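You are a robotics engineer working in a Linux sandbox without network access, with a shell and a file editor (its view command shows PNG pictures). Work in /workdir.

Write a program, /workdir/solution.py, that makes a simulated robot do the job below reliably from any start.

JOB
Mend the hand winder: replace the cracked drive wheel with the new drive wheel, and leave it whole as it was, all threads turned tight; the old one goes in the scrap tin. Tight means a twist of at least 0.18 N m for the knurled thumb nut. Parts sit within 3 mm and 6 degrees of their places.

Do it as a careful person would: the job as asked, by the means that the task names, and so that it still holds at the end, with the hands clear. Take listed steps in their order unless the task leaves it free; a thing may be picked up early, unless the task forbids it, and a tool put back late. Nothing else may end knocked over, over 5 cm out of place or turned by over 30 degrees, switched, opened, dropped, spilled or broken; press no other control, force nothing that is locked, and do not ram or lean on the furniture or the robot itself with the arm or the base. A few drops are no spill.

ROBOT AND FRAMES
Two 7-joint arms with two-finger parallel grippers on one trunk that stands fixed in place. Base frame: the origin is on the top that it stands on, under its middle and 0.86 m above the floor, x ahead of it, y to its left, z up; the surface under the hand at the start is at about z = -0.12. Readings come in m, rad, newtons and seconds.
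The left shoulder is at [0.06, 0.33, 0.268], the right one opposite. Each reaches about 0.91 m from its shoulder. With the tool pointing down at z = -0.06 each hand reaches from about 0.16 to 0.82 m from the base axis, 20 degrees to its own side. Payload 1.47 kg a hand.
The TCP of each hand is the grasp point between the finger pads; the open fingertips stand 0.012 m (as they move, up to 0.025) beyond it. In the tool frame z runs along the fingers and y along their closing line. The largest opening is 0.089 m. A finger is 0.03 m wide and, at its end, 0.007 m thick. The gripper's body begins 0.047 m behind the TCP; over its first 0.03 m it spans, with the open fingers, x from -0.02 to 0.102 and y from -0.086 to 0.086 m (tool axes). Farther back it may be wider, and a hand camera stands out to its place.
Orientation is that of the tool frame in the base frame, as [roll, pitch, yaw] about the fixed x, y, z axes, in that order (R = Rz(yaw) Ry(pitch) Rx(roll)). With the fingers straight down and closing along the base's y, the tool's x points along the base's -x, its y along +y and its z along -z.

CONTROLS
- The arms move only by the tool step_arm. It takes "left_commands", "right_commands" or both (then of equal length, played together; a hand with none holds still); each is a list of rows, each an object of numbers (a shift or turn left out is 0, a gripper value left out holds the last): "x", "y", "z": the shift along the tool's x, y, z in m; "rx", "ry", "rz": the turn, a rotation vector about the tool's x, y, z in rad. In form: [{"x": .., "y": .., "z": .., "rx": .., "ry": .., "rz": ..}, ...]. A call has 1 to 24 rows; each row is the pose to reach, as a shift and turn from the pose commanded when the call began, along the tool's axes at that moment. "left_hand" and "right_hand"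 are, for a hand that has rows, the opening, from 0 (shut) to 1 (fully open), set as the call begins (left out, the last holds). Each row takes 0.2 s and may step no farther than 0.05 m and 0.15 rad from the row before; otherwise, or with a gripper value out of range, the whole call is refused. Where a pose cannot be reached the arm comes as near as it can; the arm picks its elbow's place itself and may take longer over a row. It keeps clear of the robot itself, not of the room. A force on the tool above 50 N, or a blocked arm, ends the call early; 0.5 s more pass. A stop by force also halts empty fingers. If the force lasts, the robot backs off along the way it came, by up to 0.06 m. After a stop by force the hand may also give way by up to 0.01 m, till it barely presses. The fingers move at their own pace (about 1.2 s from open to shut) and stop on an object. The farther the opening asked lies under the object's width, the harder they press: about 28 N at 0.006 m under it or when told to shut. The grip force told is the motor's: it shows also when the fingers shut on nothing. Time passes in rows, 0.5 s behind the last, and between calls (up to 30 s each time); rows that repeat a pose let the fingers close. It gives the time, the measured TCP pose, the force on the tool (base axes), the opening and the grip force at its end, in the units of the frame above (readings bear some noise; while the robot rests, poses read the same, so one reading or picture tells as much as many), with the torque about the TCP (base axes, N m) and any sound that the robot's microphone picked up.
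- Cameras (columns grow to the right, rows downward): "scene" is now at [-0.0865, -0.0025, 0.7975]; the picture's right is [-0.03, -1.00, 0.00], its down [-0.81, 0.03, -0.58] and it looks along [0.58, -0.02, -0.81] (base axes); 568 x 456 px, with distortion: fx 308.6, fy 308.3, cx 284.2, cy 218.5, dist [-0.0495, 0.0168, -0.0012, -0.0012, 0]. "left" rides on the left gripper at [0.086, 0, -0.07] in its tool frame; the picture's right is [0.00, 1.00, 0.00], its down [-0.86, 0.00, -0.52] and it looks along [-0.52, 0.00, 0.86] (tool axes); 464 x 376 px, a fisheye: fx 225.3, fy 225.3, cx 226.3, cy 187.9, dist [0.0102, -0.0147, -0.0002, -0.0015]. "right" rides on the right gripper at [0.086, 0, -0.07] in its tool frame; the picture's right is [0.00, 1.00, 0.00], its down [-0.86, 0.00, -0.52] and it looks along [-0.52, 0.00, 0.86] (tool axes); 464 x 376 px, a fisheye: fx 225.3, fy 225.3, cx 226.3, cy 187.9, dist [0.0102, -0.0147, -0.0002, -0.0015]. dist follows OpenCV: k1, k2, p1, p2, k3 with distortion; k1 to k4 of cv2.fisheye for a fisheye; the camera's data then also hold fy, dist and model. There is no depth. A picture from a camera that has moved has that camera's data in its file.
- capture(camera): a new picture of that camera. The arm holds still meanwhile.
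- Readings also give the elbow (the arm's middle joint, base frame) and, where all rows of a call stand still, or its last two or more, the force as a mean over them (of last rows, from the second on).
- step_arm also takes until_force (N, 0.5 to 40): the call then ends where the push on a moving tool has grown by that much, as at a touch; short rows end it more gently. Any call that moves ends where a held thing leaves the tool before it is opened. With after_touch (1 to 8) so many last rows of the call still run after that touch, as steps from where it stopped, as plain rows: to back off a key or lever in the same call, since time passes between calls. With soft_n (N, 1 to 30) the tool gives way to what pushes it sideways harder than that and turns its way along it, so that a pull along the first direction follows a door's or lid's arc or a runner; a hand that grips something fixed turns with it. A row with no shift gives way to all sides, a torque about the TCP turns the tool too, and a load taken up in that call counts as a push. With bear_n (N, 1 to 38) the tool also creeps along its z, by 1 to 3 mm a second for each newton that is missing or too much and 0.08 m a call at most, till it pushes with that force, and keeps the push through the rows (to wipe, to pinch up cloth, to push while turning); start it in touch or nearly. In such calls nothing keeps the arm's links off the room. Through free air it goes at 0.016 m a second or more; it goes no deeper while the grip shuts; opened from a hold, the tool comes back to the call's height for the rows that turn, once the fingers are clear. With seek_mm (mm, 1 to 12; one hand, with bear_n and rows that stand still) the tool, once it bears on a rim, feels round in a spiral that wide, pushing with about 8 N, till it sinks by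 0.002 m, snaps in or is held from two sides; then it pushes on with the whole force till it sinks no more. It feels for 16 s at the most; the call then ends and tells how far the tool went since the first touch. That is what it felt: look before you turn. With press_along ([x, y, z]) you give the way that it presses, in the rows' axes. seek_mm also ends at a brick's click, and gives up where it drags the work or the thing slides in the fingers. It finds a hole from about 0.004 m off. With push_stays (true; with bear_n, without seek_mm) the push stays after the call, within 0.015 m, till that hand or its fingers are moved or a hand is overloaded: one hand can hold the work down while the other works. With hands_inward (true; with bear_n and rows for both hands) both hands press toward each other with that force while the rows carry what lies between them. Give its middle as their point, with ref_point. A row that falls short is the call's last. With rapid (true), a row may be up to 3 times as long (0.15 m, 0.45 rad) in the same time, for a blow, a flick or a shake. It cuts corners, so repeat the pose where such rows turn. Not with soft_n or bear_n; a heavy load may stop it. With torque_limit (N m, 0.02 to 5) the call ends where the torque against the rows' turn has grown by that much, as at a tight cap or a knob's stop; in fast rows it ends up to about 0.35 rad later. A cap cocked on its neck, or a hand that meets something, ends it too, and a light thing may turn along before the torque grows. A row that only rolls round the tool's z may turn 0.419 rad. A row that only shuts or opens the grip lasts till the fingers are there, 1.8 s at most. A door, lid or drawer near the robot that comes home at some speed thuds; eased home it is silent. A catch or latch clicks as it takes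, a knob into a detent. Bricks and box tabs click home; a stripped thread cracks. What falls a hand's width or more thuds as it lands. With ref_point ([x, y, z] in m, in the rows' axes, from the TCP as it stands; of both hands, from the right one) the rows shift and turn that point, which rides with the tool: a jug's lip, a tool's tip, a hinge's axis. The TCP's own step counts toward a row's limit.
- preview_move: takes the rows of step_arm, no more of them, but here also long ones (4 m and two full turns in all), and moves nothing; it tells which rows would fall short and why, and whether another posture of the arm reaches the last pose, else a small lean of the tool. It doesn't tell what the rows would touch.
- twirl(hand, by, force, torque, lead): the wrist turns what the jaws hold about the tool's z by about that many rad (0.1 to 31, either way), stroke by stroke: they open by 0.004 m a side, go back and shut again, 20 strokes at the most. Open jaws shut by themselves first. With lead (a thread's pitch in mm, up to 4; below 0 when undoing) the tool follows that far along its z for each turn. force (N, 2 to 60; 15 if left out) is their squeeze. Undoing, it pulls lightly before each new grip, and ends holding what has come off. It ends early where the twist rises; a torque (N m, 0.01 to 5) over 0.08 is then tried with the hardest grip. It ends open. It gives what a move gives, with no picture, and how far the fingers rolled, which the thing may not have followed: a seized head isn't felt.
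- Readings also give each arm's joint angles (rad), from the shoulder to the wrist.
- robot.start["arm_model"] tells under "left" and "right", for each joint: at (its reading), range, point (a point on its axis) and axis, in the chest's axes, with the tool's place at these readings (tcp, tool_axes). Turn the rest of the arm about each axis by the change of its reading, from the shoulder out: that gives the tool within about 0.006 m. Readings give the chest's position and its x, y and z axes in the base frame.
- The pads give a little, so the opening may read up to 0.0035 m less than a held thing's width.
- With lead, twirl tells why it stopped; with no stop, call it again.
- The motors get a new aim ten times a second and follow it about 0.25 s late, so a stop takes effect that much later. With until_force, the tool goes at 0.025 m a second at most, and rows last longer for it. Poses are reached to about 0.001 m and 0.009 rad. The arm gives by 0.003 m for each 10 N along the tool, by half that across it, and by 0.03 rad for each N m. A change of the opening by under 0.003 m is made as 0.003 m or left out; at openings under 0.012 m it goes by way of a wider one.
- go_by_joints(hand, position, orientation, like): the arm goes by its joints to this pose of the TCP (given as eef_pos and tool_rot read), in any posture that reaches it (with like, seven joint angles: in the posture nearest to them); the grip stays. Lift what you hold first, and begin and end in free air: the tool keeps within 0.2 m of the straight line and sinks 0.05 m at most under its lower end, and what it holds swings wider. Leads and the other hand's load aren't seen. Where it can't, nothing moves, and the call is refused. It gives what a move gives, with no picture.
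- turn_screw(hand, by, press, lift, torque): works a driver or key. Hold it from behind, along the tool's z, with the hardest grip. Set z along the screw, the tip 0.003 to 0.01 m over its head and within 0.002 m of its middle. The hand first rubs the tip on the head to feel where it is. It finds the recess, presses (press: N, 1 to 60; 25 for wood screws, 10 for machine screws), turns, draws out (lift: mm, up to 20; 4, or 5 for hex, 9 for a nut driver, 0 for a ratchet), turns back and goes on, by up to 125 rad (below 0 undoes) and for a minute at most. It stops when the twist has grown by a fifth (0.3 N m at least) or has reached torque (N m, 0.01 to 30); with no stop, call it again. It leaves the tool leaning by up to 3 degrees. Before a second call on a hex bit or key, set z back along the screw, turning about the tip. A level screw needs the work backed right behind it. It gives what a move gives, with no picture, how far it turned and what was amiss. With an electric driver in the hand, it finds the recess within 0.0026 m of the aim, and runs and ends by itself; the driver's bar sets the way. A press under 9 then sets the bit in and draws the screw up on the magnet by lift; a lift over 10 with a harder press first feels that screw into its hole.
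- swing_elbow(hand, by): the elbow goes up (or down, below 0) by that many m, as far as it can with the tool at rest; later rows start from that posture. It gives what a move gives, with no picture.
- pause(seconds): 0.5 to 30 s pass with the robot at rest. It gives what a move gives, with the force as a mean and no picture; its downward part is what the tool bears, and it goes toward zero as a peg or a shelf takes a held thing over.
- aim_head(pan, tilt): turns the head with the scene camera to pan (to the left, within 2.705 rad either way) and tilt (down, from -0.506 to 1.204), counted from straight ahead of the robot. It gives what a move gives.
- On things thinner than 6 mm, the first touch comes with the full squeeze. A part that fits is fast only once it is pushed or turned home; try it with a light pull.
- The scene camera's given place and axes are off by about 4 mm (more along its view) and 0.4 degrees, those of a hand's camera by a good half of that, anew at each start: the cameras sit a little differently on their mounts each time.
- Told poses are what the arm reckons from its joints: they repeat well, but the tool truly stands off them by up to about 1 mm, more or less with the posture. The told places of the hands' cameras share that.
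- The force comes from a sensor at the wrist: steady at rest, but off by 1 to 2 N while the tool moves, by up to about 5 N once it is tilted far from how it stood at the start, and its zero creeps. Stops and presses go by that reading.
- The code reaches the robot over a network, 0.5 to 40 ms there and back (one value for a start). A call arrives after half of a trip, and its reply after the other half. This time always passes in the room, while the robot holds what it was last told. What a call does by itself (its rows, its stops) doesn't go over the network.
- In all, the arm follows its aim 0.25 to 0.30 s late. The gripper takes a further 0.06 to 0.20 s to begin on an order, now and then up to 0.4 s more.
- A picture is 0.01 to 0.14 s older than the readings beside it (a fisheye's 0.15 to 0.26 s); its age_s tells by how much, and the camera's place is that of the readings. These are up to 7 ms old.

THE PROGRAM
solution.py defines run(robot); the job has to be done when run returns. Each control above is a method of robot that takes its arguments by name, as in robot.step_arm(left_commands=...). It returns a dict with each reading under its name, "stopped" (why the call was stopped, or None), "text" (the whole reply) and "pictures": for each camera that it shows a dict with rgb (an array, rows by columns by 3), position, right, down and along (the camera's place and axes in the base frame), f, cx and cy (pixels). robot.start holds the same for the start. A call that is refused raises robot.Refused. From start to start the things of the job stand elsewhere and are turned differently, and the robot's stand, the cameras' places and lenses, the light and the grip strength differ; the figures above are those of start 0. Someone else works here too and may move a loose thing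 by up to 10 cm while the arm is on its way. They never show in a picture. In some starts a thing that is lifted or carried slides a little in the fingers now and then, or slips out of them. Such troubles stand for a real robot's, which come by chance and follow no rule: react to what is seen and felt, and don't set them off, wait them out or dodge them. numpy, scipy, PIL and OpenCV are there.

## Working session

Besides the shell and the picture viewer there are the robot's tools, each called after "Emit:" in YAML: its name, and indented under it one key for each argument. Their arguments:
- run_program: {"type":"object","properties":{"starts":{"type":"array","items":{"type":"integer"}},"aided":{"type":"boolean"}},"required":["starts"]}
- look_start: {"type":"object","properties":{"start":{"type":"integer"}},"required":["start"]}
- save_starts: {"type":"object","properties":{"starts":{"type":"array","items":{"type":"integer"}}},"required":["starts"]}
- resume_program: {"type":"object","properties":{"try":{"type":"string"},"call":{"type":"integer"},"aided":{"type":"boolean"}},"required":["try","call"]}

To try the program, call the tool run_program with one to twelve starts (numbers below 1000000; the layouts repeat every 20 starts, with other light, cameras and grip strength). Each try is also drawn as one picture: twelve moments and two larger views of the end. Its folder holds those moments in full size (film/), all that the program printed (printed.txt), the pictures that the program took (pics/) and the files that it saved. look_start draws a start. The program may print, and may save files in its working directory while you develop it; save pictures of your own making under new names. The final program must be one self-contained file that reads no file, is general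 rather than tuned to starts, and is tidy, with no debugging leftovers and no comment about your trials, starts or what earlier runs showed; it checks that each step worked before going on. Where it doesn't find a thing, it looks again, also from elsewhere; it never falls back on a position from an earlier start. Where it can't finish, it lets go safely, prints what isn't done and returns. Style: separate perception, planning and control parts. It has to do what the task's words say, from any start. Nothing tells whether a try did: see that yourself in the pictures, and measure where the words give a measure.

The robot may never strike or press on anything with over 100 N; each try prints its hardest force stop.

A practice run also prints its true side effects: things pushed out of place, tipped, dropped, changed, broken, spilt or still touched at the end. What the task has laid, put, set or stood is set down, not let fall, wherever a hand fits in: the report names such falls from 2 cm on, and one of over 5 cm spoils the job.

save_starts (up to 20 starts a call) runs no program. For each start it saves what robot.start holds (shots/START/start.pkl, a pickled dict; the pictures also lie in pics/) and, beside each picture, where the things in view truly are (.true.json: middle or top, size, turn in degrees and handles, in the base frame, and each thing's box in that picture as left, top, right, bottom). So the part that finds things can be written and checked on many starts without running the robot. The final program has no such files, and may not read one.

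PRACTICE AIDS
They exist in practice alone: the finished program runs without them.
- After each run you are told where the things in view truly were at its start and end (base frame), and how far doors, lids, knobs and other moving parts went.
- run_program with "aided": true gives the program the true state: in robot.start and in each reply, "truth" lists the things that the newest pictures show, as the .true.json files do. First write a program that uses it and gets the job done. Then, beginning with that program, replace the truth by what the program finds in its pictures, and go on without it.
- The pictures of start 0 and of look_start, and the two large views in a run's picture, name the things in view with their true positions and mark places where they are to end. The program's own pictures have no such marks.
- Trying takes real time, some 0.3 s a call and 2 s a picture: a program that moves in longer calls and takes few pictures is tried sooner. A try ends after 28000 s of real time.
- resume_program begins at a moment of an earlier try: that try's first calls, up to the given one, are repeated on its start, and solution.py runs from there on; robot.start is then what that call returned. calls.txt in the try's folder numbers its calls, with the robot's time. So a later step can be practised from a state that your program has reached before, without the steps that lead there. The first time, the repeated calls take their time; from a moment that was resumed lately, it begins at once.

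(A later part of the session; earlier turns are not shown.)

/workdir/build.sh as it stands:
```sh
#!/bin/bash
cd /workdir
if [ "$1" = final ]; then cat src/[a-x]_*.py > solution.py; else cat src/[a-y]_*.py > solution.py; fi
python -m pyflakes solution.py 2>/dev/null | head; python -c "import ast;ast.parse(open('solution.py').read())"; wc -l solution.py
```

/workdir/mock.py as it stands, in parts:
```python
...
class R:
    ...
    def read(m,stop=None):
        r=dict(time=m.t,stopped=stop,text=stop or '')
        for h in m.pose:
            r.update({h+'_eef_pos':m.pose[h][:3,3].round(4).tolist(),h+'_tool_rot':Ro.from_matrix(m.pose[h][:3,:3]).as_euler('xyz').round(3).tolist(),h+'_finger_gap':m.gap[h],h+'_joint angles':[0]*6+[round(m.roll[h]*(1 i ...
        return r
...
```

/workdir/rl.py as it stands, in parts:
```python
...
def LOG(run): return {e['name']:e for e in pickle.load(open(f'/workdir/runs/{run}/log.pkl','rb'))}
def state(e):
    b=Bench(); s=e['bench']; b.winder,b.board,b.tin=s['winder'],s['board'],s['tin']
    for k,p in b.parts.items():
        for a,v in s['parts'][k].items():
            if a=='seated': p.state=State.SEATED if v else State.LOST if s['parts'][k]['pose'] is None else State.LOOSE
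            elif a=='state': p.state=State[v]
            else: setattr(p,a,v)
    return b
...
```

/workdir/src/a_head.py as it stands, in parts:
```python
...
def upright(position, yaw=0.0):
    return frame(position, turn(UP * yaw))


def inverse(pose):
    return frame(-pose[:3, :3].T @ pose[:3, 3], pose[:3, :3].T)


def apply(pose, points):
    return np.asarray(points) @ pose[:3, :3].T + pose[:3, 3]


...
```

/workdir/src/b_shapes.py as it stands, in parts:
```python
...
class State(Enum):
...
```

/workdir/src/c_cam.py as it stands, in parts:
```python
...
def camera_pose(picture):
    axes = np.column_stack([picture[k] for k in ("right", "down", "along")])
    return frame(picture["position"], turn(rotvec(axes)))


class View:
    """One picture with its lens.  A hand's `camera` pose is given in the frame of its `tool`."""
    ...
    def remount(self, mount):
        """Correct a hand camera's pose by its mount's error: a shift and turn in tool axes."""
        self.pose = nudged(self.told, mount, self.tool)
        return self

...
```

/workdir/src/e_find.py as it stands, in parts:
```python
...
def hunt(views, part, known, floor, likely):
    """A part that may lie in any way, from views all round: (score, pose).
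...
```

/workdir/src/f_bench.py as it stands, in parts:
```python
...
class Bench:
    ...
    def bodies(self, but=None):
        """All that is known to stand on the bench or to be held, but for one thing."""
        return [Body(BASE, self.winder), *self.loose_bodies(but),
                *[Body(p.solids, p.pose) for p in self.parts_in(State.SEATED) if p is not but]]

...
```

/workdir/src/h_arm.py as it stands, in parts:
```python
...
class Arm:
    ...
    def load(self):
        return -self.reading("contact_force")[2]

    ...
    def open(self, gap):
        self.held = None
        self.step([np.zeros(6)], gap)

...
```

View /workdir/v/a.png

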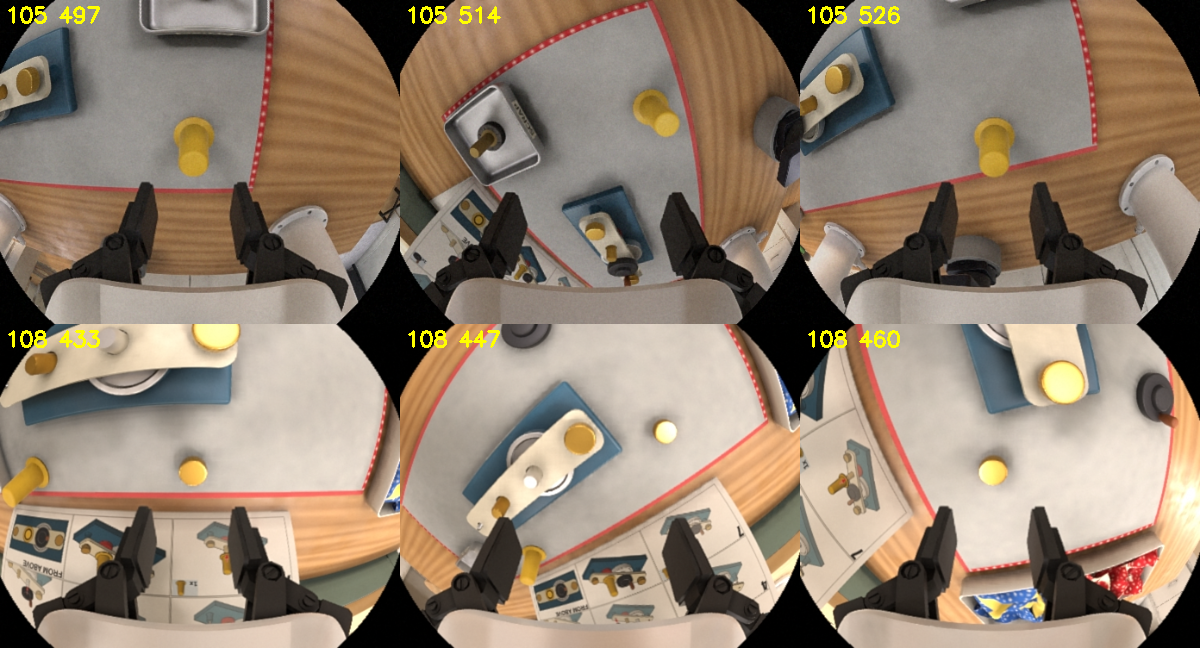

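Emit:
run_program:
  starts: [104,112,113,114,115,116,117,118,119,129]

```text
start 104: the program ran to its end; ended at 869 s after 497 calls; force stops 0; side effects: none; picture: runs/038_start104/film.png
truly, at the start (base frame, m): large flywheel middle [0.568, -0.129, -0.07], turned 90.0 degrees; drive wheel middle [0.609, 0.101, -0.086], turned -12.0 degrees; bridge plate middle [0.568, -0.1, -0.068], turned 90.0 degrees; winding core middle [0.568, -0.071, -0.031], turned 90.0 degrees; knurled thumb nut middle [0.568, -0.19, -0.056], turned 90.0 degrees; knurled thumb nut middle [0.568, -0.01, -0.056], turned 90.0 degrees; hand crank middle [0.568, -0.129, -0.043], turned 90.0 degrees; cracked drive wheel middle [0.568, -0.071, -0.068], turned 90.0 degrees; scrap tin top [0.493, 0.15, -0.108], turned 90.0 degrees; hand winder leaflet middle [0.308, -0.1, 0.013], turned 90.0 degrees; scrap tin middle [0.493, 0.15, -0.098], turned 90.0 degrees; winder base middle [0.568, -0.1, -0.083], turned 90.0 degrees; mending board middle [0.578, -0.1, -0.116], turned 90.0 degrees; blue napkin middle [0.486, -0.525, -0.1], its own corners [[0.563, -0.591, -0.116], [0.571, -0.444, -0.114], [0.408, -0.441, -0.116], [0.404, -0.609, -0.098]], 41% lying open
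truly, at the end (base frame, m): large flywheel middle [0.568, -0.129, -0.07], turned 90.0 degrees; drive wheel middle [0.568, -0.072, -0.068], turned -12.0 degrees; bridge plate middle [0.568, -0.1, -0.068], turned 89.0 degrees; winding core middle [0.568, -0.071, -0.031], turned 90.0 degrees; knurled thumb nut middle [0.568, -0.19, -0.056], turned 49.0 degrees; knurled thumb nut middle [0.568, -0.01, -0.056], turned 85.0 degrees; hand crank middle [0.568, -0.129, -0.043], turned 91.0 degrees; cracked drive wheel middle [0.495, 0.15, -0.082], turned -45.0 degrees; scrap tin top [0.493, 0.15, -0.108], turned 90.0 degrees; blue napkin middle [0.486, -0.525, -0.1], its own corners [[0.563, -0.591, -0.116], [0.571, -0.444, -0.114], [0.408, -0.441, -0.116], [0.404, -0.609, -0.098]], 41% lying open; napkin tray middle [0.573, -0.525, -0.1], turned 90.0 degrees
The winder is mended.

start 112: the program ran to its end; ended at 922 s after 535 calls; force stops 0; side effects: none; picture: runs/038_start112/film.png
truly, at the start (base frame, m): large flywheel middle [0.568, -0.129, -0.07], turned 90.0 degrees; drive wheel middle [0.597, 0.083, -0.086], turned 168.0 degrees; bridge plate middle [0.568, -0.1, -0.068], turned 90.0 degrees; winding core middle [0.568, -0.072, -0.031], turned 90.0 degrees; knurled thumb nut middle [0.568, -0.19, -0.056], turned 90.0 degrees; knurled thumb nut middle [0.568, -0.01, -0.056], turned 90.0 degrees; hand crank middle [0.568, -0.129, -0.043], turned 90.0 degrees; scrap tin top [0.493, 0.15, -0.108], turned 90.0 degrees; scrap tin middle [0.493, 0.15, -0.098], turned 90.0 degrees; winder base middle [0.568, -0.1, -0.083], turned 90.0 degrees; mending board middle [0.578, -0.1, -0.116], turned 90.0 degrees; hand winder leaflet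 middle [0.308, -0.1, 0.013], turned 90.0 degrees; blue napkin middle [0.486, -0.525, -0.1], its own corners [[0.562, -0.591, -0.116], [0.571, -0.444, -0.114], [0.407, -0.441, -0.116], [0.404, -0.609, -0.098]], 41% lying open; napkin tray middle [0.573, -0.525, -0.1], turned 90.0 degrees; red napkin middle [0.663, -0.522, -0.098], its own corners [[0.742, -0.609, -0.116], [0.723, -0.441, -0.099], [0.577, -0.445, -0.114], [0.582, -0.602, -0.116]], 40% lying open
truly, at the end (base frame, m): large flywheel middle [0.569, -0.129, -0.07], turned 90.0 degrees; drive wheel middle [0.568, -0.072, -0.068], turned 168.0 degrees; bridge plate middle [0.569, -0.1, -0.068], turned 90.0 degrees; winding core middle [0.568, -0.071, -0.031], turned 90.0 degrees; knurled thumb nut middle [0.568, -0.19, -0.056], turned -19.0 degrees; knurled thumb nut middle [0.568, -0.01, -0.056], turned -54.0 degrees; hand crank middle [0.569, -0.129, -0.043], turned 90.0 degrees; cracked drive wheel middle [0.492, 0.15, -0.082], turned -45.0 degrees; scrap tin top [0.493, 0.15, -0.108], turned 90.0 degrees; blue napkin middle [0.486, -0.525, -0.1], its own corners [[0.562, -0.591, -0.116], [0.571, -0.444, -0.114], [0.407, -0.441, -0.116], [0.404, -0.609, -0.098]], 41% lying open; napkin tray middle [0.573, -0.525, -0.1], turned 90.0 degrees
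Could not put on the thumb nut by the core at this attempt: the fingers did not close on the thumb nut by the core
The winder is mended.

start 113: the program ran to its end; ended at 1373 s after 801 calls; force stops 1, the hardest at 50 N; side effects: none; picture: runs/038_start113/film.png
truly, at the start (base frame, m): large flywheel middle [0.332, 0.129, 0.05], turned -90.0 degrees; drive wheel middle [0.15, -0.128, 0.031], turned -160.0 degrees; bridge plate middle [0.332, 0.1, 0.052], turned -90.0 degrees; winding core middle [0.332, 0.072, 0.089], turned -90.0 degrees; knurled thumb nut middle [0.332, 0.19, 0.064], turned -90.0 degrees; knurled thumb nut middle [0.332, 0.01, 0.064], turned -90.0 degrees; hand crank middle [0.332, 0.129, 0.077], turned -90.0 degrees; scrap tin top [0.407, -0.15, 0.012], turned -90.0 degrees; scrap tin middle [0.407, -0.15, 0.022], turned -90.0 degrees; hand winder leaflet middle [0.592, 0.1, 0.133], turned -90.0 degrees; winder base middle [0.332, 0.1, 0.037], turned -90.0 degrees; mending board middle [0.322, 0.1, 0.004], turned -90.0 degrees; blue napkin middle [0.414, 0.525, 0.02], its own corners [[0.337, 0.591, 0.004], [0.329, 0.444, 0.006], [0.492, 0.441, 0.004], [0.495, 0.609, 0.022]], 41% lying open; napkin tray middle [0.327, 0.525, 0.02], turned -90.0 degrees; red napkin middle [0.237, 0.522, 0.022], its own corners [[0.157, 0.609, 0.004], [0.177, 0.441, 0.021], [0.323, 0.445, 0.006], [0.317, 0.602, 0.004]], 40% lying open
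truly, at the end (base frame, m): large flywheel middle [0.332, 0.129, 0.05], turned -90.0 degrees; drive wheel middle [0.332, 0.071, 0.052], turned 107.0 degrees; bridge plate middle [0.332, 0.1, 0.052], turned -90.0 degrees; winding core middle [0.265, -0.096, 0.039], turned -90.0 degrees; knurled thumb nut middle [0.332, 0.19, 0.064], turned 141.0 degrees; knurled thumb nut middle [0.396, 0.426, 0.014], turned -164.0 degrees; hand crank middle [0.204, 0.064, 0.027], turned 0.0 degrees; cracked drive wheel middle [0.409, -0.15, 0.038], turned -67.0 degrees; scrap tin top [0.407, -0.15, 0.012], turned -90.0 degrees; blue napkin middle [0.414, 0.525, 0.02], its own corners [[0.337, 0.591, 0.004], [0.329, 0.445, 0.006], [0.492, 0.441, 0.004], [0.495, 0.61, 0.023]], 41% lying open; napkin tray middle [0.327, 0.525, 0.02], turned -90.0 degrees; red napkin middle [0.237, 0.522, 0.022], its own corners [[0.157, 0.609, 0.004], [0.177, 0.441, 0.021], [0.323, 0.445, 0.006], [0.317, 0.602, 0.004]], 40% lying open
Could not put the cracked drive wheel in the scrap tin at this attempt: the cracked drive wheel slipped out of the fingers
Could not put on the thumb nut by the core at this attempt: the thumb nut by the core slipped out of the fingers
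Could not put on the thumb nut by the core at this attempt: the thumb nut by the core is not in sight
Could not put on the thumb nut by the core at this attempt: stopped in row 5 (right hand): the force on the tool passed its limit at 50 N (the readings are from after the stop); the commanded pose is now the measured one
Could not put on the thumb nut by the core at this attempt: the thumb nut by the core is not in sight
Could not put on the thumb nut by the core at this attempt: the thumb nut by the core is not in sight
Could not put on the thumb nut by the core at this attempt: the thumb nut by the core is not in sight
Could not put on the thumb nut by the core at this attempt: the thumb nut by the core does not come free
Could not put on the thumb nut by the core at this attempt: the thumb nut by the core does not come free
Not done: put on the thumb nut by the core; put on the hand crank; put on the winding core

start 114: the program ran to its end; ended at 1037 s after 582 calls; force stops 0; side effects: none; picture: runs/038_start114/film.png
truly, at the start (base frame, m): large flywheel middle [0.568, -0.129, -0.07], turned 90.0 degrees; drive wheel middle [0.724, 0.064, -0.086], turned -61.0 degrees; bridge plate middle [0.568, -0.1, -0.068], turned 90.0 degrees; winding core middle [0.568, -0.071, -0.031], turned 90.0 degrees; knurled thumb nut middle [0.568, -0.19, -0.056], turned 90.0 degrees; knurled thumb nut middle [0.568, -0.01, -0.056], turned 90.0 degrees; hand crank middle [0.568, -0.129, -0.043], turned 90.0 degrees; scrap tin top [0.552, 0.126, -0.108], turned 151.0 degrees; blue napkin middle [0.486, -0.525, -0.1], its own corners [[0.563, -0.591, -0.116], [0.571, -0.444, -0.114], [0.408, -0.441, -0.116], [0.404, -0.609, -0.098]], 41%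 lying open; napkin tray middle [0.573, -0.525, -0.1], turned 90.0 degrees; scrap tin middle [0.552, 0.126, -0.098], turned 151.0 degrees; red napkin middle [0.663, -0.522, -0.098], its own corners [[0.743, -0.609, -0.116], [0.723, -0.441, -0.099], [0.577, -0.445, -0.114], [0.583, -0.602, -0.116]], 40% lying open; hand winder leaflet middle [0.308, -0.1, 0.013], turned 90.0 degrees; winder base middle [0.568, -0.1, -0.083], turned 90.0 degrees; mending board middle [0.578, -0.1, -0.116], turned 90.0 degrees
truly, at the end (base frame, m): large flywheel middle [0.569, -0.13, -0.07], turned 90.0 degrees; drive wheel middle [0.568, -0.072, -0.068], turned -151.0 degrees; bridge plate middle [0.57, -0.1, -0.068], turned 90.0 degrees; winding core middle [0.569, -0.072, -0.031], turned 96.0 degrees; knurled thumb nut middle [0.568, -0.191, -0.056], turned -178.0 degrees; knurled thumb nut middle [0.569, -0.011, -0.056], turned 156.0 degrees; hand crank middle [0.569, -0.13, -0.043], turned 90.0 degrees; cracked drive wheel middle [0.548, 0.126, -0.082], turned 91.0 degrees; scrap tin top [0.552, 0.126, -0.108], turned 151.0 degrees; blue napkin middle [0.486, -0.525, -0.1], its own corners [[0.563, -0.591, -0.116], [0.571, -0.444, -0.114], [0.408, -0.441, -0.116], [0.404, -0.609, -0.098]], 41% lying open; napkin tray middle [0.573, -0.525, -0.1], turned 90.0 degrees
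Could not take off the thumb nut by the crank at this attempt: the thumb nut by the crank slipped out of the fingers
Could not take off the thumb nut by the core at this attempt: the thumb nut by the core slipped out of the fingers
The winder is mended.

start 115: the program ran to its end; ended at 828 s after 478 calls; force stops 0; side effects: none; picture: runs/038_start115/film.png
truly, at the start (base frame, m): large flywheel middle [0.568, -0.129, -0.07], turned 90.0 degrees; drive wheel middle [0.672, -0.012, -0.086], turned -108.0 degrees; bridge plate middle [0.568, -0.1, -0.068], turned 90.0 degrees; winding core middle [0.568, -0.072, -0.031], turned 90.0 degrees; knurled thumb nut middle [0.568, -0.19, -0.056], turned 90.0 degrees; knurled thumb nut middle [0.568, -0.01, -0.056], turned 90.0 degrees; hand crank middle [0.568, -0.129, -0.043], turned 90.0 degrees; cracked drive wheel middle [0.568, -0.072, -0.068], turned 90.0 degrees; scrap tin top [0.493, 0.15, -0.108], turned 90.0 degrees; winder base middle [0.568, -0.1, -0.083], turned 90.0 degrees; hand winder leaflet middle [0.305, -0.09, 0.013], turned 90.0 degrees; mending board middle [0.578, -0.1, -0.116], turned 90.0 degrees; scrap tin middle [0.493, 0.15, -0.098], turned 90.0 degrees; blue napkin middle [0.486, -0.525, -0.1], its own corners [[0.562, -0.591, -0.116], [0.571, -0.444, -0.114], [0.407, -0.441, -0.116], [0.404, -0.609, -0.098]], 41% lying open; napkin tray middle [0.573, -0.525, -0.1], turned 90.0 degrees; red napkin middle [0.663, -0.522, -0.098], its own corners [[0.742, -0.609, -0.116], [0.723, -0.441, -0.099], [0.577, -0.445, -0.114], [0.582, -0.602, -0.116]], 40% lying open
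truly, at the end (base frame, m): large flywheel middle [0.568, -0.129, -0.07], turned 90.0 degrees; drive wheel middle [0.568, -0.072, -0.068], turned -18.0 degrees; bridge plate middle [0.567, -0.101, -0.068], turned 90.0 degrees; winding core middle [0.568, -0.072, -0.031], turned 90.0 degrees; knurled thumb nut middle [0.568, -0.19, -0.056], turned -11.0 degrees; knurled thumb nut middle [0.568, -0.01, -0.056], turned 93.0 degrees; hand crank middle [0.568, -0.129, -0.043], turned 90.0 degrees; cracked drive wheel middle [0.492, 0.15, -0.082], turned -44.0 degrees; scrap tin top [0.493, 0.15, -0.108], turned 90.0 degrees; blue napkin middle [0.486, -0.525, -0.1], its own corners [[0.562, -0.591, -0.116], [0.571, -0.444, -0.114], [0.407, -0.441, -0.116], [0.404, -0.609, -0.098]], 41% lying open; napkin tray middle [0.573, -0.525, -0.1], turned 90.0 degrees
The winder is mended.

start 116: the program ran to its end; ended at 910 s after 520 calls; force stops 0; side effects: none; picture: runs/038_start116/film.png
truly, at the start (base frame, m): large flywheel middle [0.568, -0.129, -0.07], turned 90.0 degrees; drive wheel middle [0.601, 0.133, -0.086], turned 72.0 degrees; bridge plate middle [0.568, -0.1, -0.068], turned 90.0 degrees; winding core middle [0.568, -0.072, -0.031], turned 90.0 degrees; knurled thumb nut middle [0.568, -0.19, -0.056], turned 90.0 degrees; knurled thumb nut middle [0.568, -0.01, -0.056], turned 90.0 degrees; hand crank middle [0.568, -0.129, -0.043], turned 90.0 degrees; scrap tin top [0.493, 0.15, -0.108], turned 90.0 degrees; scrap tin middle [0.493, 0.15, -0.098], turned 90.0 degrees; hand winder leaflet middle [0.302, -0.047, 0.013], turned 91.0 degrees; winder base middle [0.568, -0.1, -0.083], turned 90.0 degrees; blue napkin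 middle [0.486, -0.525, -0.1], its own corners [[0.562, -0.591, -0.116], [0.571, -0.444, -0.114], [0.407, -0.441, -0.116], [0.404, -0.609, -0.098]], 41% lying open; mending board middle [0.578, -0.1, -0.116], turned 90.0 degrees; napkin tray middle [0.573, -0.525, -0.1], turned 90.0 degrees
truly, at the end (base frame, m): large flywheel middle [0.568, -0.129, -0.07], turned 90.0 degrees; drive wheel middle [0.568, -0.071, -0.068], turned 73.0 degrees; bridge plate middle [0.568, -0.099, -0.068], turned 90.0 degrees; winding core middle [0.568, -0.071, -0.031], turned 90.0 degrees; knurled thumb nut middle [0.568, -0.19, -0.056], turned 55.0 degrees; knurled thumb nut middle [0.567, -0.01, -0.056], turned 43.0 degrees; hand crank middle [0.568, -0.129, -0.043], turned 91.0 degrees; cracked drive wheel middle [0.491, 0.15, -0.082], turned -45.0 degrees; scrap tin top [0.493, 0.15, -0.108], turned 90.0 degrees; blue napkin middle [0.486, -0.525, -0.1], its own corners [[0.562, -0.591, -0.116], [0.571, -0.444, -0.114], [0.407, -0.441, -0.116], [0.404, -0.609, -0.098]], 41% lying open; napkin tray middle [0.573, -0.525, -0.1], turned 90.0 degrees
Could not put on the thumb nut by the core at this attempt: the fingers did not close on the thumb nut by the core
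The winder is mended.

start 117: the program ran to its end; ended at 880 s after 490 calls; force stops 0; side effects: none; picture: runs/038_start117/film.png
truly, at the start (base frame, m): large flywheel middle [0.332, 0.129, 0.05], turned -90.0 degrees; drive wheel middle [0.188, -0.128, 0.034], turned 99.0 degrees; bridge plate middle [0.332, 0.1, 0.052], turned -90.0 degrees; winding core middle [0.332, 0.072, 0.089], turned -90.0 degrees; knurled thumb nut middle [0.332, 0.19, 0.064], turned -90.0 degrees; knurled thumb nut middle [0.332, 0.01, 0.064], turned -90.0 degrees; hand crank middle [0.332, 0.129, 0.077], turned -90.0 degrees; scrap tin top [0.407, -0.15, 0.012], turned -90.0 degrees; hand winder leaflet middle [0.592, 0.1, 0.133], turned -90.0 degrees; scrap tin middle [0.407, -0.15, 0.022], turned -90.0 degrees; blue napkin middle [0.414, 0.525, 0.02], its own corners [[0.337, 0.591, 0.004], [0.329, 0.444, 0.006], [0.492, 0.441, 0.004], [0.495, 0.609, 0.022]], 41% lying open; winder base middle [0.332, 0.1, 0.037], turned -90.0 degrees; mending board middle [0.322, 0.1, 0.004], turned -90.0 degrees; napkin tray middle [0.327, 0.525, 0.02], turned -90.0 degrees; red napkin middle [0.237, 0.522, 0.022], its own corners [[0.157, 0.609, 0.004], [0.177, 0.441, 0.021], [0.323, 0.445, 0.006], [0.317, 0.602, 0.004]], 40% lying open
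truly, at the end (base frame, m): large flywheel middle [0.332, 0.129, 0.05], turned -90.0 degrees; bridge plate middle [0.332, 0.1, 0.052], turned -90.0 degrees; winding core middle [0.332, 0.071, 0.089], turned -90.0 degrees; knurled thumb nut middle [0.332, 0.19, 0.064], turned -125.0 degrees; knurled thumb nut middle [0.332, 0.01, 0.064], turned -87.0 degrees; hand crank middle [0.332, 0.129, 0.077], turned -89.0 degrees; cracked drive wheel middle [0.408, -0.15, 0.038], turned 0.0 degrees; scrap tin top [0.407, -0.15, 0.012], turned -90.0 degrees; blue napkin middle [0.414, 0.525, 0.02], its own corners [[0.337, 0.591, 0.004], [0.329, 0.444, 0.006], [0.492, 0.441, 0.004], [0.495, 0.609, 0.022]], 41% lying open; napkin tray middle [0.327, 0.525, 0.02], turned -90.0 degrees; red napkin middle [0.237, 0.522, 0.022], its own corners [[0.157, 0.609, 0.004], [0.177, 0.441, 0.021], [0.323, 0.445, 0.006], [0.317, 0.602, 0.004]], 40% lying open
Could not take off the thumb nut by the crank at this attempt: the thumb nut by the crank slipped out of the fingers
The winder is mended.

start 118: the program ran to its end; ended at 884 s after 496 calls; force stops 0; side effects: none; picture: runs/038_start118/film.png
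truly, at the start (base frame, m): large flywheel middle [0.332, 0.129, 0.05], turned -90.0 degrees; drive wheel middle [0.237, 0.006, 0.034], turned -153.0 degrees; bridge plate middle [0.332, 0.1, 0.052], turned -90.0 degrees; winding core middle [0.332, 0.071, 0.089], turned -90.0 degrees; knurled thumb nut middle [0.332, 0.19, 0.064], turned -90.0 degrees; knurled thumb nut middle [0.332, 0.01, 0.064], turned -90.0 degrees; hand crank middle [0.332, 0.129, 0.077], turned -90.0 degrees; scrap tin top [0.407, -0.15, 0.012], turned -90.0 degrees; blue napkin middle [0.414, 0.525, 0.02], its own corners [[0.337, 0.591, 0.004], [0.329, 0.444, 0.006], [0.492, 0.441, 0.004], [0.496, 0.609, 0.022]], 41% lying open; scrap tin middle [0.407, -0.15, 0.022], turned -90.0 degrees; hand winder leaflet middle [0.597, 0.134, 0.133], turned -89.0 degrees; napkin tray middle [0.327, 0.525, 0.02], turned -90.0 degrees; winder base middle [0.332, 0.1, 0.037], turned -90.0 degrees; mending board middle [0.322, 0.1, 0.004], turned -90.0 degrees; red napkin middle [0.237, 0.522, 0.022], its own corners [[0.157, 0.609, 0.004], [0.177, 0.441, 0.021], [0.323, 0.445, 0.006], [0.317, 0.602, 0.004]], 40% lying open
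truly, at the end (base frame, m): large flywheel middle [0.333, 0.13, 0.05], turned -90.0 degrees; bridge plate middle [0.333, 0.1, 0.052], turned -90.0 degrees; winding core middle [0.333, 0.071, 0.089], turned -90.0 degrees; knurled thumb nut middle [0.333, 0.191, 0.064], turned 123.0 degrees; knurled thumb nut middle [0.332, 0.011, 0.064], turned -90.0 degrees; hand crank middle [0.333, 0.13, 0.077], turned -90.0 degrees; cracked drive wheel middle [0.408, -0.15, 0.038], turned 0.0 degrees; scrap tin top [0.407, -0.15, 0.012], turned -90.0 degrees; blue napkin middle [0.414, 0.525, 0.02], its own corners [[0.337, 0.591, 0.004], [0.329, 0.444, 0.006], [0.492, 0.441, 0.004], [0.496, 0.609, 0.022]], 41% lying open; napkin tray middle [0.327, 0.525, 0.02], turned -90.0 degrees; red napkin middle [0.237, 0.522, 0.022], its own corners [[0.157, 0.609, 0.004], [0.177, 0.441, 0.021], [0.323, 0.445, 0.006], [0.317, 0.602, 0.004]], 40% lying open
Could not put on the hand crank at this attempt: the fingers did not close on the hand crank
The winder is mended.

start 119: the program ran to its end; ended at 919 s after 523 calls; force stops 0; side effects: none; picture: runs/038_start119/film.png
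truly, at the start (base frame, m): large flywheel middle [0.568, -0.129, -0.07], turned 90.0 degrees; drive wheel middle [0.723, 0.162, -0.086], turned 32.0 degrees; bridge plate middle [0.568, -0.1, -0.068], turned 90.0 degrees; winding core middle [0.568, -0.072, -0.031], turned 90.0 degrees; knurled thumb nut middle [0.568, -0.19, -0.056], turned 90.0 degrees; knurled thumb nut middle [0.568, -0.01, -0.056], turned 90.0 degrees; hand crank middle [0.568, -0.129, -0.043], turned 90.0 degrees; scrap tin top [0.493, 0.15, -0.108], turned 90.0 degrees; scrap tin middle [0.493, 0.15, -0.098], turned 90.0 degrees; hand winder leaflet middle [0.3, -0.093, 0.013], turned 90.0 degrees; blue napkin middle [0.486, -0.525, -0.1], its own corners [[0.562, -0.591, -0.116], [0.571, -0.444, -0.114], [0.407, -0.441, -0.116], [0.404, -0.609, -0.098]], 41% lying open; winder base middle [0.568, -0.1, -0.083], turned 90.0 degrees; mending board middle [0.578, -0.1, -0.116], turned 90.0 degrees; napkin tray middle [0.573, -0.525, -0.1], turned 90.0 degrees
truly, at the end (base frame, m): large flywheel middle [0.568, -0.13, -0.07], turned 90.0 degrees; drive wheel middle [0.568, -0.072, -0.068], turned -57.0 degrees; bridge plate middle [0.568, -0.1, -0.068], turned 90.0 degrees; winding core middle [0.567, -0.071, -0.031], turned 91.0 degrees; knurled thumb nut middle [0.568, -0.191, -0.056], turned -25.0 degrees; knurled thumb nut middle [0.567, -0.011, -0.056], turned 83.0 degrees; hand crank middle [0.568, -0.13, -0.043], turned 89.0 degrees; cracked drive wheel middle [0.495, 0.149, -0.082], turned -45.0 degrees; scrap tin top [0.493, 0.15, -0.108], turned 90.0 degrees; blue napkin middle [0.486, -0.525, -0.1], its own corners [[0.562, -0.591, -0.116], [0.571, -0.444, -0.114], [0.407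, -0.441, -0.116], [0.404, -0.609, -0.098]], 41% lying open; napkin tray middle [0.573, -0.525, -0.1], turned 90.0 degrees
The winder is mended.

start 129: the program ran to its end; ended at 882 s after 509 calls; force stops 0; side effects: none; picture: runs/038_start129/film.png
truly, at the start (base frame, m): large flywheel middle [0.382, 0.129, 0.05], turned -90.0 degrees; drive wheel middle [0.2, -0.123, 0.031], turned -33.0 degrees; bridge plate middle [0.382, 0.1, 0.052], turned -90.0 degrees; winding core middle [0.382, 0.072, 0.089], turned -90.0 degrees; knurled thumb nut middle [0.382, 0.19, 0.064], turned -90.0 degrees; knurled thumb nut middle [0.382, 0.01, 0.064], turned -90.0 degrees; hand crank middle [0.382, 0.129, 0.077], turned -90.0 degrees; scrap tin top [0.457, -0.15, 0.012], turned -90.0 degrees; scrap tin middle [0.457, -0.15, 0.022], turned -90.0 degrees; winder base middle [0.382, 0.1, 0.037], turned -90.0 degrees; mending board middle [0.372, 0.1, 0.004], turned -90.0 degrees; hand winder leaflet middle [0.646, 0.099, 0.133], turned -89.0 degrees; blue napkin middle [0.464, 0.525, 0.02], its own corners [[0.387, 0.591, 0.004], [0.379, 0.444, 0.006], [0.542, 0.441, 0.004], [0.545, 0.609, 0.022]], 41% lying open; napkin tray middle [0.377, 0.525, 0.02], turned -90.0 degrees; red napkin middle [0.287, 0.522, 0.022], its own corners [[0.207, 0.609, 0.004], [0.227, 0.441, 0.021], [0.373, 0.445, 0.006], [0.367, 0.602, 0.004]], 40% lying open
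truly, at the end (base frame, m): large flywheel middle [0.382, 0.129, 0.05], turned -90.0 degrees; bridge plate middle [0.383, 0.1, 0.052], turned -90.0 degrees; winding core middle [0.382, 0.071, 0.089], turned -95.0 degrees; knurled thumb nut middle [0.382, 0.19, 0.064], turned -144.0 degrees; knurled thumb nut middle [0.382, 0.01, 0.064], turned 94.0 degrees; hand crank middle [0.382, 0.129, 0.077], turned -90.0 degrees; cracked drive wheel middle [0.458, -0.151, 0.038], turned 0.0 degrees; scrap tin top [0.457, -0.15, 0.012], turned -90.0 degrees; red napkin middle [0.287, 0.522, 0.022], its own corners [[0.207, 0.609, 0.004], [0.227, 0.441, 0.021], [0.373, 0.445, 0.006], [0.367, 0.602, 0.004]], 40% lying open; napkin tray middle [0.377, 0.525, 0.02], turned -90.0 degrees; blue napkin middle [0.464, 0.525, 0.02], its own corners [[0.387, 0.591, 0.004], [0.379, 0.444, 0.006], [0.542, 0.441, 0.004], [0.545, 0.609, 0.022]], 41% lying open
Could not put on the bridge plate at this attempt: the bridge plate slipped out of the fingers
The winder is mended.
```

```bash
cd /workdir; sed -n '415,802p' runs/038_start113/calls.txt | awk '{printf "%s:%s:%s ", $1,int($2),substr($4,1,3)}' | sed 's/:ste / /g' | tr ' ' '\n' | grep -v "^[0-9]*:[0-9]*$" | tr '\n' ' '; echo; head -c 600 runs/038_start113/calls.txt; ls runs/038_start113/pics/*.png | sed 's/.*\///; s/.png//' | tail -62 | tr '\n' ' '; cat exp14.py
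```

```text
417:753:swi 419:754:cap 425:763:cap 437:777:cap 440:780:cap 443:782:cap 446:784:cap 451:797:cap 454:799:cap 457:802:cap 460:804:cap 465:820:cap 468:823:cap 471:825:cap 474:827:cap 485:852:cap 488:854:cap 491:857:cap 494:859:cap 499:866:cap 502:868:cap 505:871:cap 508:873:cap 515:893:cap 518:895:cap 521:897:cap 524:900:cap 535:926:cap 538:928:cap 541:930:cap 544:932:cap 549:950:cap 552:952:cap 555:955:cap 558:957:cap 569:986:cap 572:989:cap 575:991:cap 578:993:cap 583:1008:cap 586:1010:cap 589:1012:cap 592:1015:cap 599:1032:cap 602:1034:cap 605:1037:cap 608:1039:cap 613:1055:cap 616:1057:cap 619:1060:cap 622:1062:cap 627:1077:cap 630:1080:cap 633:1082:cap 636:1084:cap 647:1112:cap 650:1114:cap 653:1116:cap 656:1119:cap 663:1137:cap 666:1140:cap 669:1142:cap 672:1144:cap 677:1159:cap 680:1161:cap 683:1163:cap 686:1166:cap 697:1196:cap 700:1199:cap 703:1201:cap 706:1203:cap 711:1218:cap 714:1220:cap 717:1223:cap 720:1225:cap 727:1243:cap 730:1245:cap 733:1247:cap 736:1249:cap 741:1265:cap 744:1267:cap 747:1269:cap 750:1272:cap 755:1288:cap 758:1290:cap 761:1292:cap 764:1295:cap 778:1331:cap 781:1333:cap 784:1336:cap 787:1338:cap 
1 1.2 s step_arm
2 6.4 s step_arm
3 8.0 s swing_elbow
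4 9.2 s step_arm
5 14.3 s step_arm
6 15.5 s aim_head
7 15.5 s capture
8 24.2 s aim_head
9 24.2 s capture
10 27.2 s step_arm
11 28.4 s step_arm
12 29.2 s step_arm
13 29.2 s capture
14 36.8 s step_arm
15 37.6 s step_arm
16 37.6 s capture
17 44.8 s step_arm
18 46.8 s step_arm
19 50.4 s step_arm
20 51.1 s step_arm
21 57.9 s step_arm
22 59.7 s step_arm
23 61.0 s step_arm
24 62.8 s step_arm
25 63.6 s step_arm
26 63.6 s capture
27 65.0 s step_arm
28 65.7 s step_arm
29 65.8 s capture
30 67.3 s step_arm
31 68.1 s step_arm
32 68.1 s capture
33 69.7 s593_right 596_right 601_right 604_right 607_right 610_right 622_left 625_left 628_left 631_left 636_left 639_left 642_left 645_left 653_left 656_left 659_left 662_left 667_left 670_left 673_left 676_left 681_left 684_left 688_left 691_left 702_right 705_right 708_right 711_right 718_right 722_right 725_right 728_right 733_right 736_right 739_right 742_right 753_left 756_left 760_left 763_left 768_left 771_left 774_left 777_left 784_left 787_left 790_left 793_left 799_left 802_left 805_left 808_left 813_left 816_left 819_left 822_left 837_left 840_left 843_left 846_left 
# practice only: carry on from a logged moment
def _run(robot):
    here = [robot.start['left_eef_pos'], robot.start['right_eef_pos'], robot.start['time']]
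    run, e = min(((r, e) for r in RUNS for e in _pk.load(open(f'/workdir/runs/{r}/log.pkl', 'rb')) if e['cam'] != 'scene' and e['time'] <= here[2] + 0.01),
                 key=lambda x: here[2] - x[1]['time'] + 100 * np.linalg.norm(x[1]['p'] - robot.start[x[1]['cam'] + '_eef_pos']))
    print(run, e['name'])
    first = _pk.load(open(f"/workdir/shots/{int(run.split('start')[1]) % 20}/start.pkl", 'rb'))
    robot.start = {**first, **robot.start, 'pictures': first['pictures']}
    _S['last'] = robot.start
    job = Job(robot); b = job.bench; s = e['bench']
    b.winder, b.board, b.tin = s['winder'], s['board'], s['tin']
    for k, p in b.parts.items():
        for a, v in s['parts'][k].items(): setattr(p, a, State[v] if a == 'state' else v)
    for arm in job.arms: arm.mount, arm.camera = s['mount'][arm.side], s['camera'][arm.side]
    job.arm = [a for a in job.arms if a.side == e['cam']][0]; job.cruise = b.level + CRUISE
    for _ in range(6):
        try:
            job.recover(); break
        except Trouble as t: print(t)
    print({k: p.state.name for k, p in b.parts.items()})
RUNS = ['021_start%d' % s for s in (33, 21, 29, 34, 22)]
```

View /workdir/runs/038_start113/film.png

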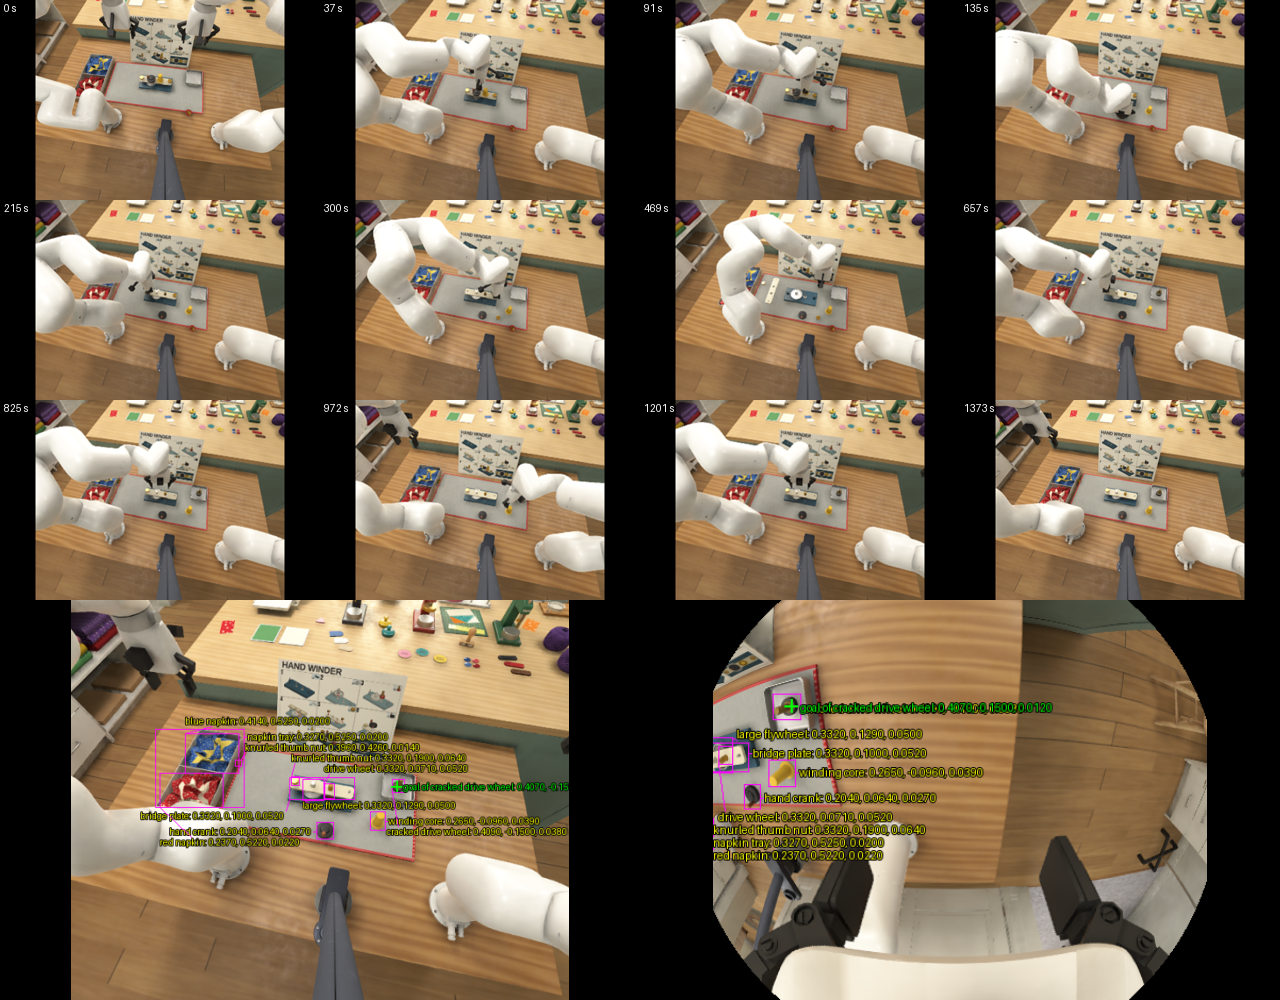

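```bash
cd /workdir && cp solution.py final_v1.py && python - <<'EOF'
import cv2,numpy as np,glob
fs=sorted(glob.glob('runs/038_start113/pics/*.png'))[-8:-4]+sorted(glob.glob('runs/038_start113/pics/*.png'))[-4:-2]
ims=[]
for f in fs:
    im=cv2.resize(cv2.imread(f),(420,340)); cv2.putText(im,f.split('/')[-1][:3],(5,22),0,0.7,(0,255,255),2); ims.append(im)
cv2.imwrite('v/a.png',np.vstack([np.hstack(ims[i:i+3]) for i in (0,3)]))
EOF
./build.sh
```

```text
2061 solution.py
```

View /workdir/v/a.png

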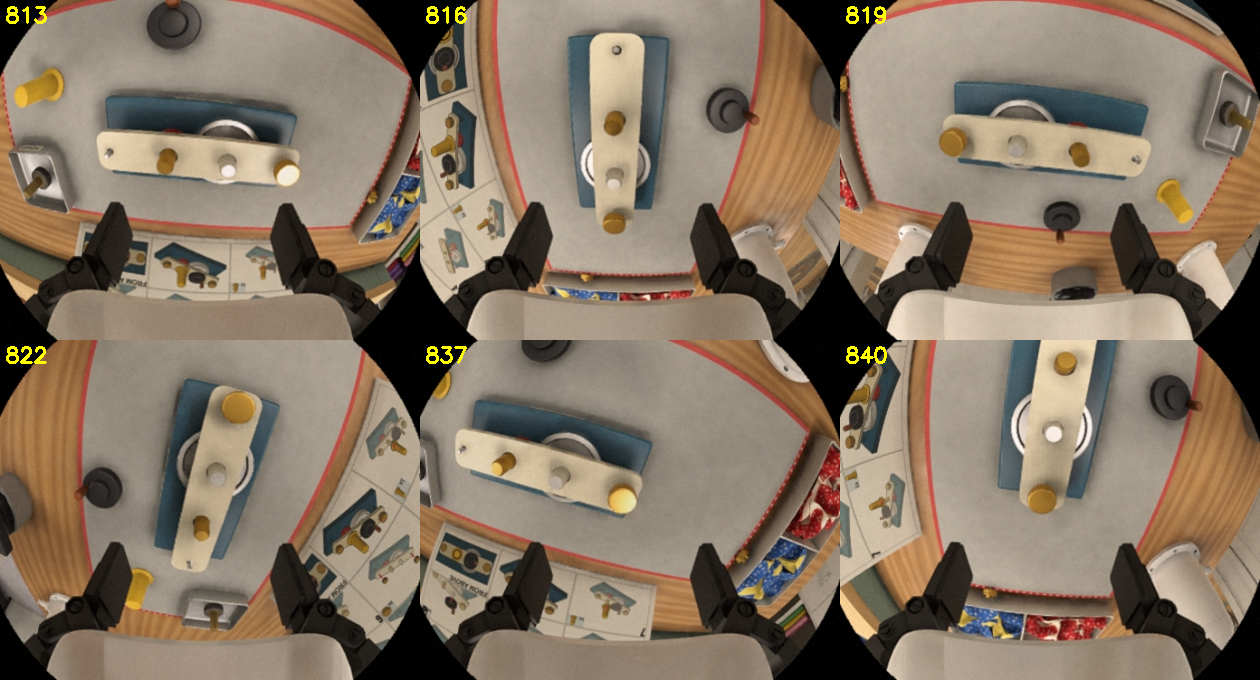

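Emit:
run_program:
  starts: [113]
  aided: true

```text
start 113: the program ran to its end; ended at 950 s after 540 calls; force stops 0; side effects: none; picture: runs/039_start113/film.png
truly, at the start (base frame, m): large flywheel middle [0.332, 0.129, 0.05], turned -90.0 degrees; drive wheel middle [0.15, -0.128, 0.031], turned -160.0 degrees; bridge plate middle [0.332, 0.1, 0.052], turned -90.0 degrees; winding core middle [0.332, 0.072, 0.089], turned -90.0 degrees; knurled thumb nut middle [0.332, 0.19, 0.064], turned -90.0 degrees; knurled thumb nut middle [0.332, 0.01, 0.064], turned -90.0 degrees; hand crank middle [0.332, 0.129, 0.077], turned -90.0 degrees; scrap tin top [0.407, -0.15, 0.012], turned -90.0 degrees; scrap tin middle [0.407, -0.15, 0.022], turned -90.0 degrees; hand winder leaflet middle [0.592, 0.1, 0.133], turned -90.0 degrees; winder base middle [0.332, 0.1, 0.037], turned -90.0 degrees; mending board middle [0.322, 0.1, 0.004], turned -90.0 degrees; blue napkin middle [0.414, 0.525, 0.02], its own corners [[0.337, 0.591, 0.004], [0.329, 0.444, 0.006], [0.492, 0.441, 0.004], [0.495, 0.609, 0.022]], 41% lying open; napkin tray middle [0.327, 0.525, 0.02], turned -90.0 degrees; red napkin middle [0.237, 0.522, 0.022], its own corners [[0.157, 0.609, 0.004], [0.177, 0.441, 0.021], [0.323, 0.445, 0.006], [0.317, 0.602, 0.004]], 40% lying open
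truly, at the end (base frame, m): large flywheel middle [0.333, 0.13, 0.05], turned -90.0 degrees; bridge plate middle [0.333, 0.101, 0.052], turned -90.0 degrees; winding core middle [0.332, 0.072, 0.089], turned -89.0 degrees; knurled thumb nut middle [0.332, 0.191, 0.064], turned 155.0 degrees; knurled thumb nut middle [0.333, 0.011, 0.064], turned -31.0 degrees; hand crank middle [0.333, 0.13, 0.077], turned -89.0 degrees; cracked drive wheel middle [0.408, -0.151, 0.038], turned 0.0 degrees; scrap tin top [0.407, -0.149, 0.012], turned -90.0 degrees; blue napkin middle [0.414, 0.525, 0.02], its own corners [[0.337, 0.591, 0.004], [0.329, 0.444, 0.006], [0.492, 0.441, 0.004], [0.495, 0.609, 0.022]], 41% lying open; napkin tray middle [0.327, 0.525, 0.02], turned -90.0 degrees; red napkin middle [0.237, 0.522, 0.022], its own corners [[0.157, 0.609, 0.004], [0.177, 0.441, 0.021], [0.323, 0.445, 0.006], [0.317, 0.602, 0.004]], 40% lying open
Could not take off the bridge plate at this attempt: the bridge plate slipped out of the fingers
The winder is mended.
[540] end
```

```bash
cd /workdir && sed -n '494,520p' runs/038_start113/calls.txt | cut -d' ' -f1,2 | tr '\n' ';'; cat > t38.py <<'EOF'
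import sys,json
exec(open('rl.py').read())
np.set_printoptions(suppress=True,precision=3,linewidth=200)
L=list(LOG('039_start113').values())
e=[e for e in L if e['bench']['parts']['nut_a']['state']=='SEATED' and e['bench']['parts']['new']['state']=='SEATED'][0]
def bench():
    b=state(e); P=b.parts; P['nut_b'].state=State.LOST; P['core'].pose=upright([.265,-.096,b.level]); P['crank'].pose=upright([.204,.064,b.level],0.0)
    P['old'].pose=upright([.409,-.15,b.level+.004]); return b
def pic(f):
    j=json.load(open(f[:-3]+'json')); j['rgb']=cv2.imread(f)[...,::-1]; side=f.split('_')[-1][:-4]
    cam=e['bench']['camera'][side]; v=View(j,camera_pose(j)@inverse(cam),cam,0.0888); m=e['bench']['mount'][side]
    return v if m is None else v.remount(m)
fs=sorted(glob.glob('runs/038_start113/pics/*.png'))[-92:]
if __name__=='__main__':
  for i in range(0,92,4)[int(sys.argv[1])::2]:
    V=[pic(f) for f in fs[i:i+4]]; b=bench(); p=b.parts['nut_b']; p.pose=upright([.36,.3,.1])
    out=fs[i].split('/')[-1],V[0].tool[:3,3]
    if V[0].tool[1,3]>0.05 and i in (0,4,8,28,64,80,84,88):
        s,pose=hunt(V,p,b.bodies(p),b.floor,b.near_board); out+=round(s,2),apply(pose,p.middle),pose[:3,2]
    print(i,*out,flush=True)
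EOF
OMP_NUM_THREADS=1 python t38.py 0 > o1 & OMP_NUM_THREADS=1 python t38.py 1 > o2; wait; echo; sort -n o1 o2
```

```text
494 859.4;495 861.1;496 863.6;497 865.5;498 866.3;499 866.3;500 867.7;501 868.5;502 868.5;503 870.2;504 871.0;505 871.0;506 872.6;507 873.3;508 873.4;509 875.1;510 888.8;511 889.6;512 890.3;513 892.3;514 893.1;515 893.1;516 894.5;517 895.2;518 895.3;519 896.8;520 897.6;
0 422_left.png [0.332 0.151 0.119] 0.41 [0.385 0.391 0.012] [-0.033 -0.526  0.85 ]
4 485_left.png [0.364 0.304 0.158] 0.38 [0.397 0.424 0.011] [ 0.094 -0.13   0.987]
8 500_left.png [0.324 0.304 0.159] 0.38 [0.397 0.424 0.01 ] [-0.038 -0.377 -0.925]
12 514_left.png [0.325 0.104 0.159]
16 535_right.png [0.334 0.101 0.158]
20 549_right.png [ 0.327 -0.096  0.157]
24 566_right.png [ 0.326 -0.095  0.158]
28 587_right.png [ 0.366 -0.053  0.16 ]
32 601_right.png [ 0.325 -0.095  0.157]
36 622_left.png [0.324 0.105 0.157]
40 636_left.png [0.324 0.304 0.158]
44 653_left.png [0.324 0.304 0.159]
48 667_left.png [0.324 0.304 0.158]
52 681_left.png [0.325 0.104 0.158]
56 702_right.png [ 0.326 -0.095  0.158]
60 718_right.png [ 0.326 -0.096  0.158]
64 733_right.png [ 0.326 -0.095  0.158]
68 753_left.png [0.324 0.104 0.158]
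72 768_left.png [0.324 0.305 0.157]
76 784_left.png [0.324 0.304 0.158]
80 799_left.png [0.325 0.304 0.158] 0.34 [0.397 0.425 0.008] [ 0.038 -0.407 -0.913]
84 813_left.png [0.324 0.104 0.158] 0.44 [0.333 0.19  0.066] [ 0.111 -0.113 -0.987]
88 837_left.png [0.332 0.189 0.157] 0.3 [0.396 0.416 0.021] [0.269 0.963 0.013]
```

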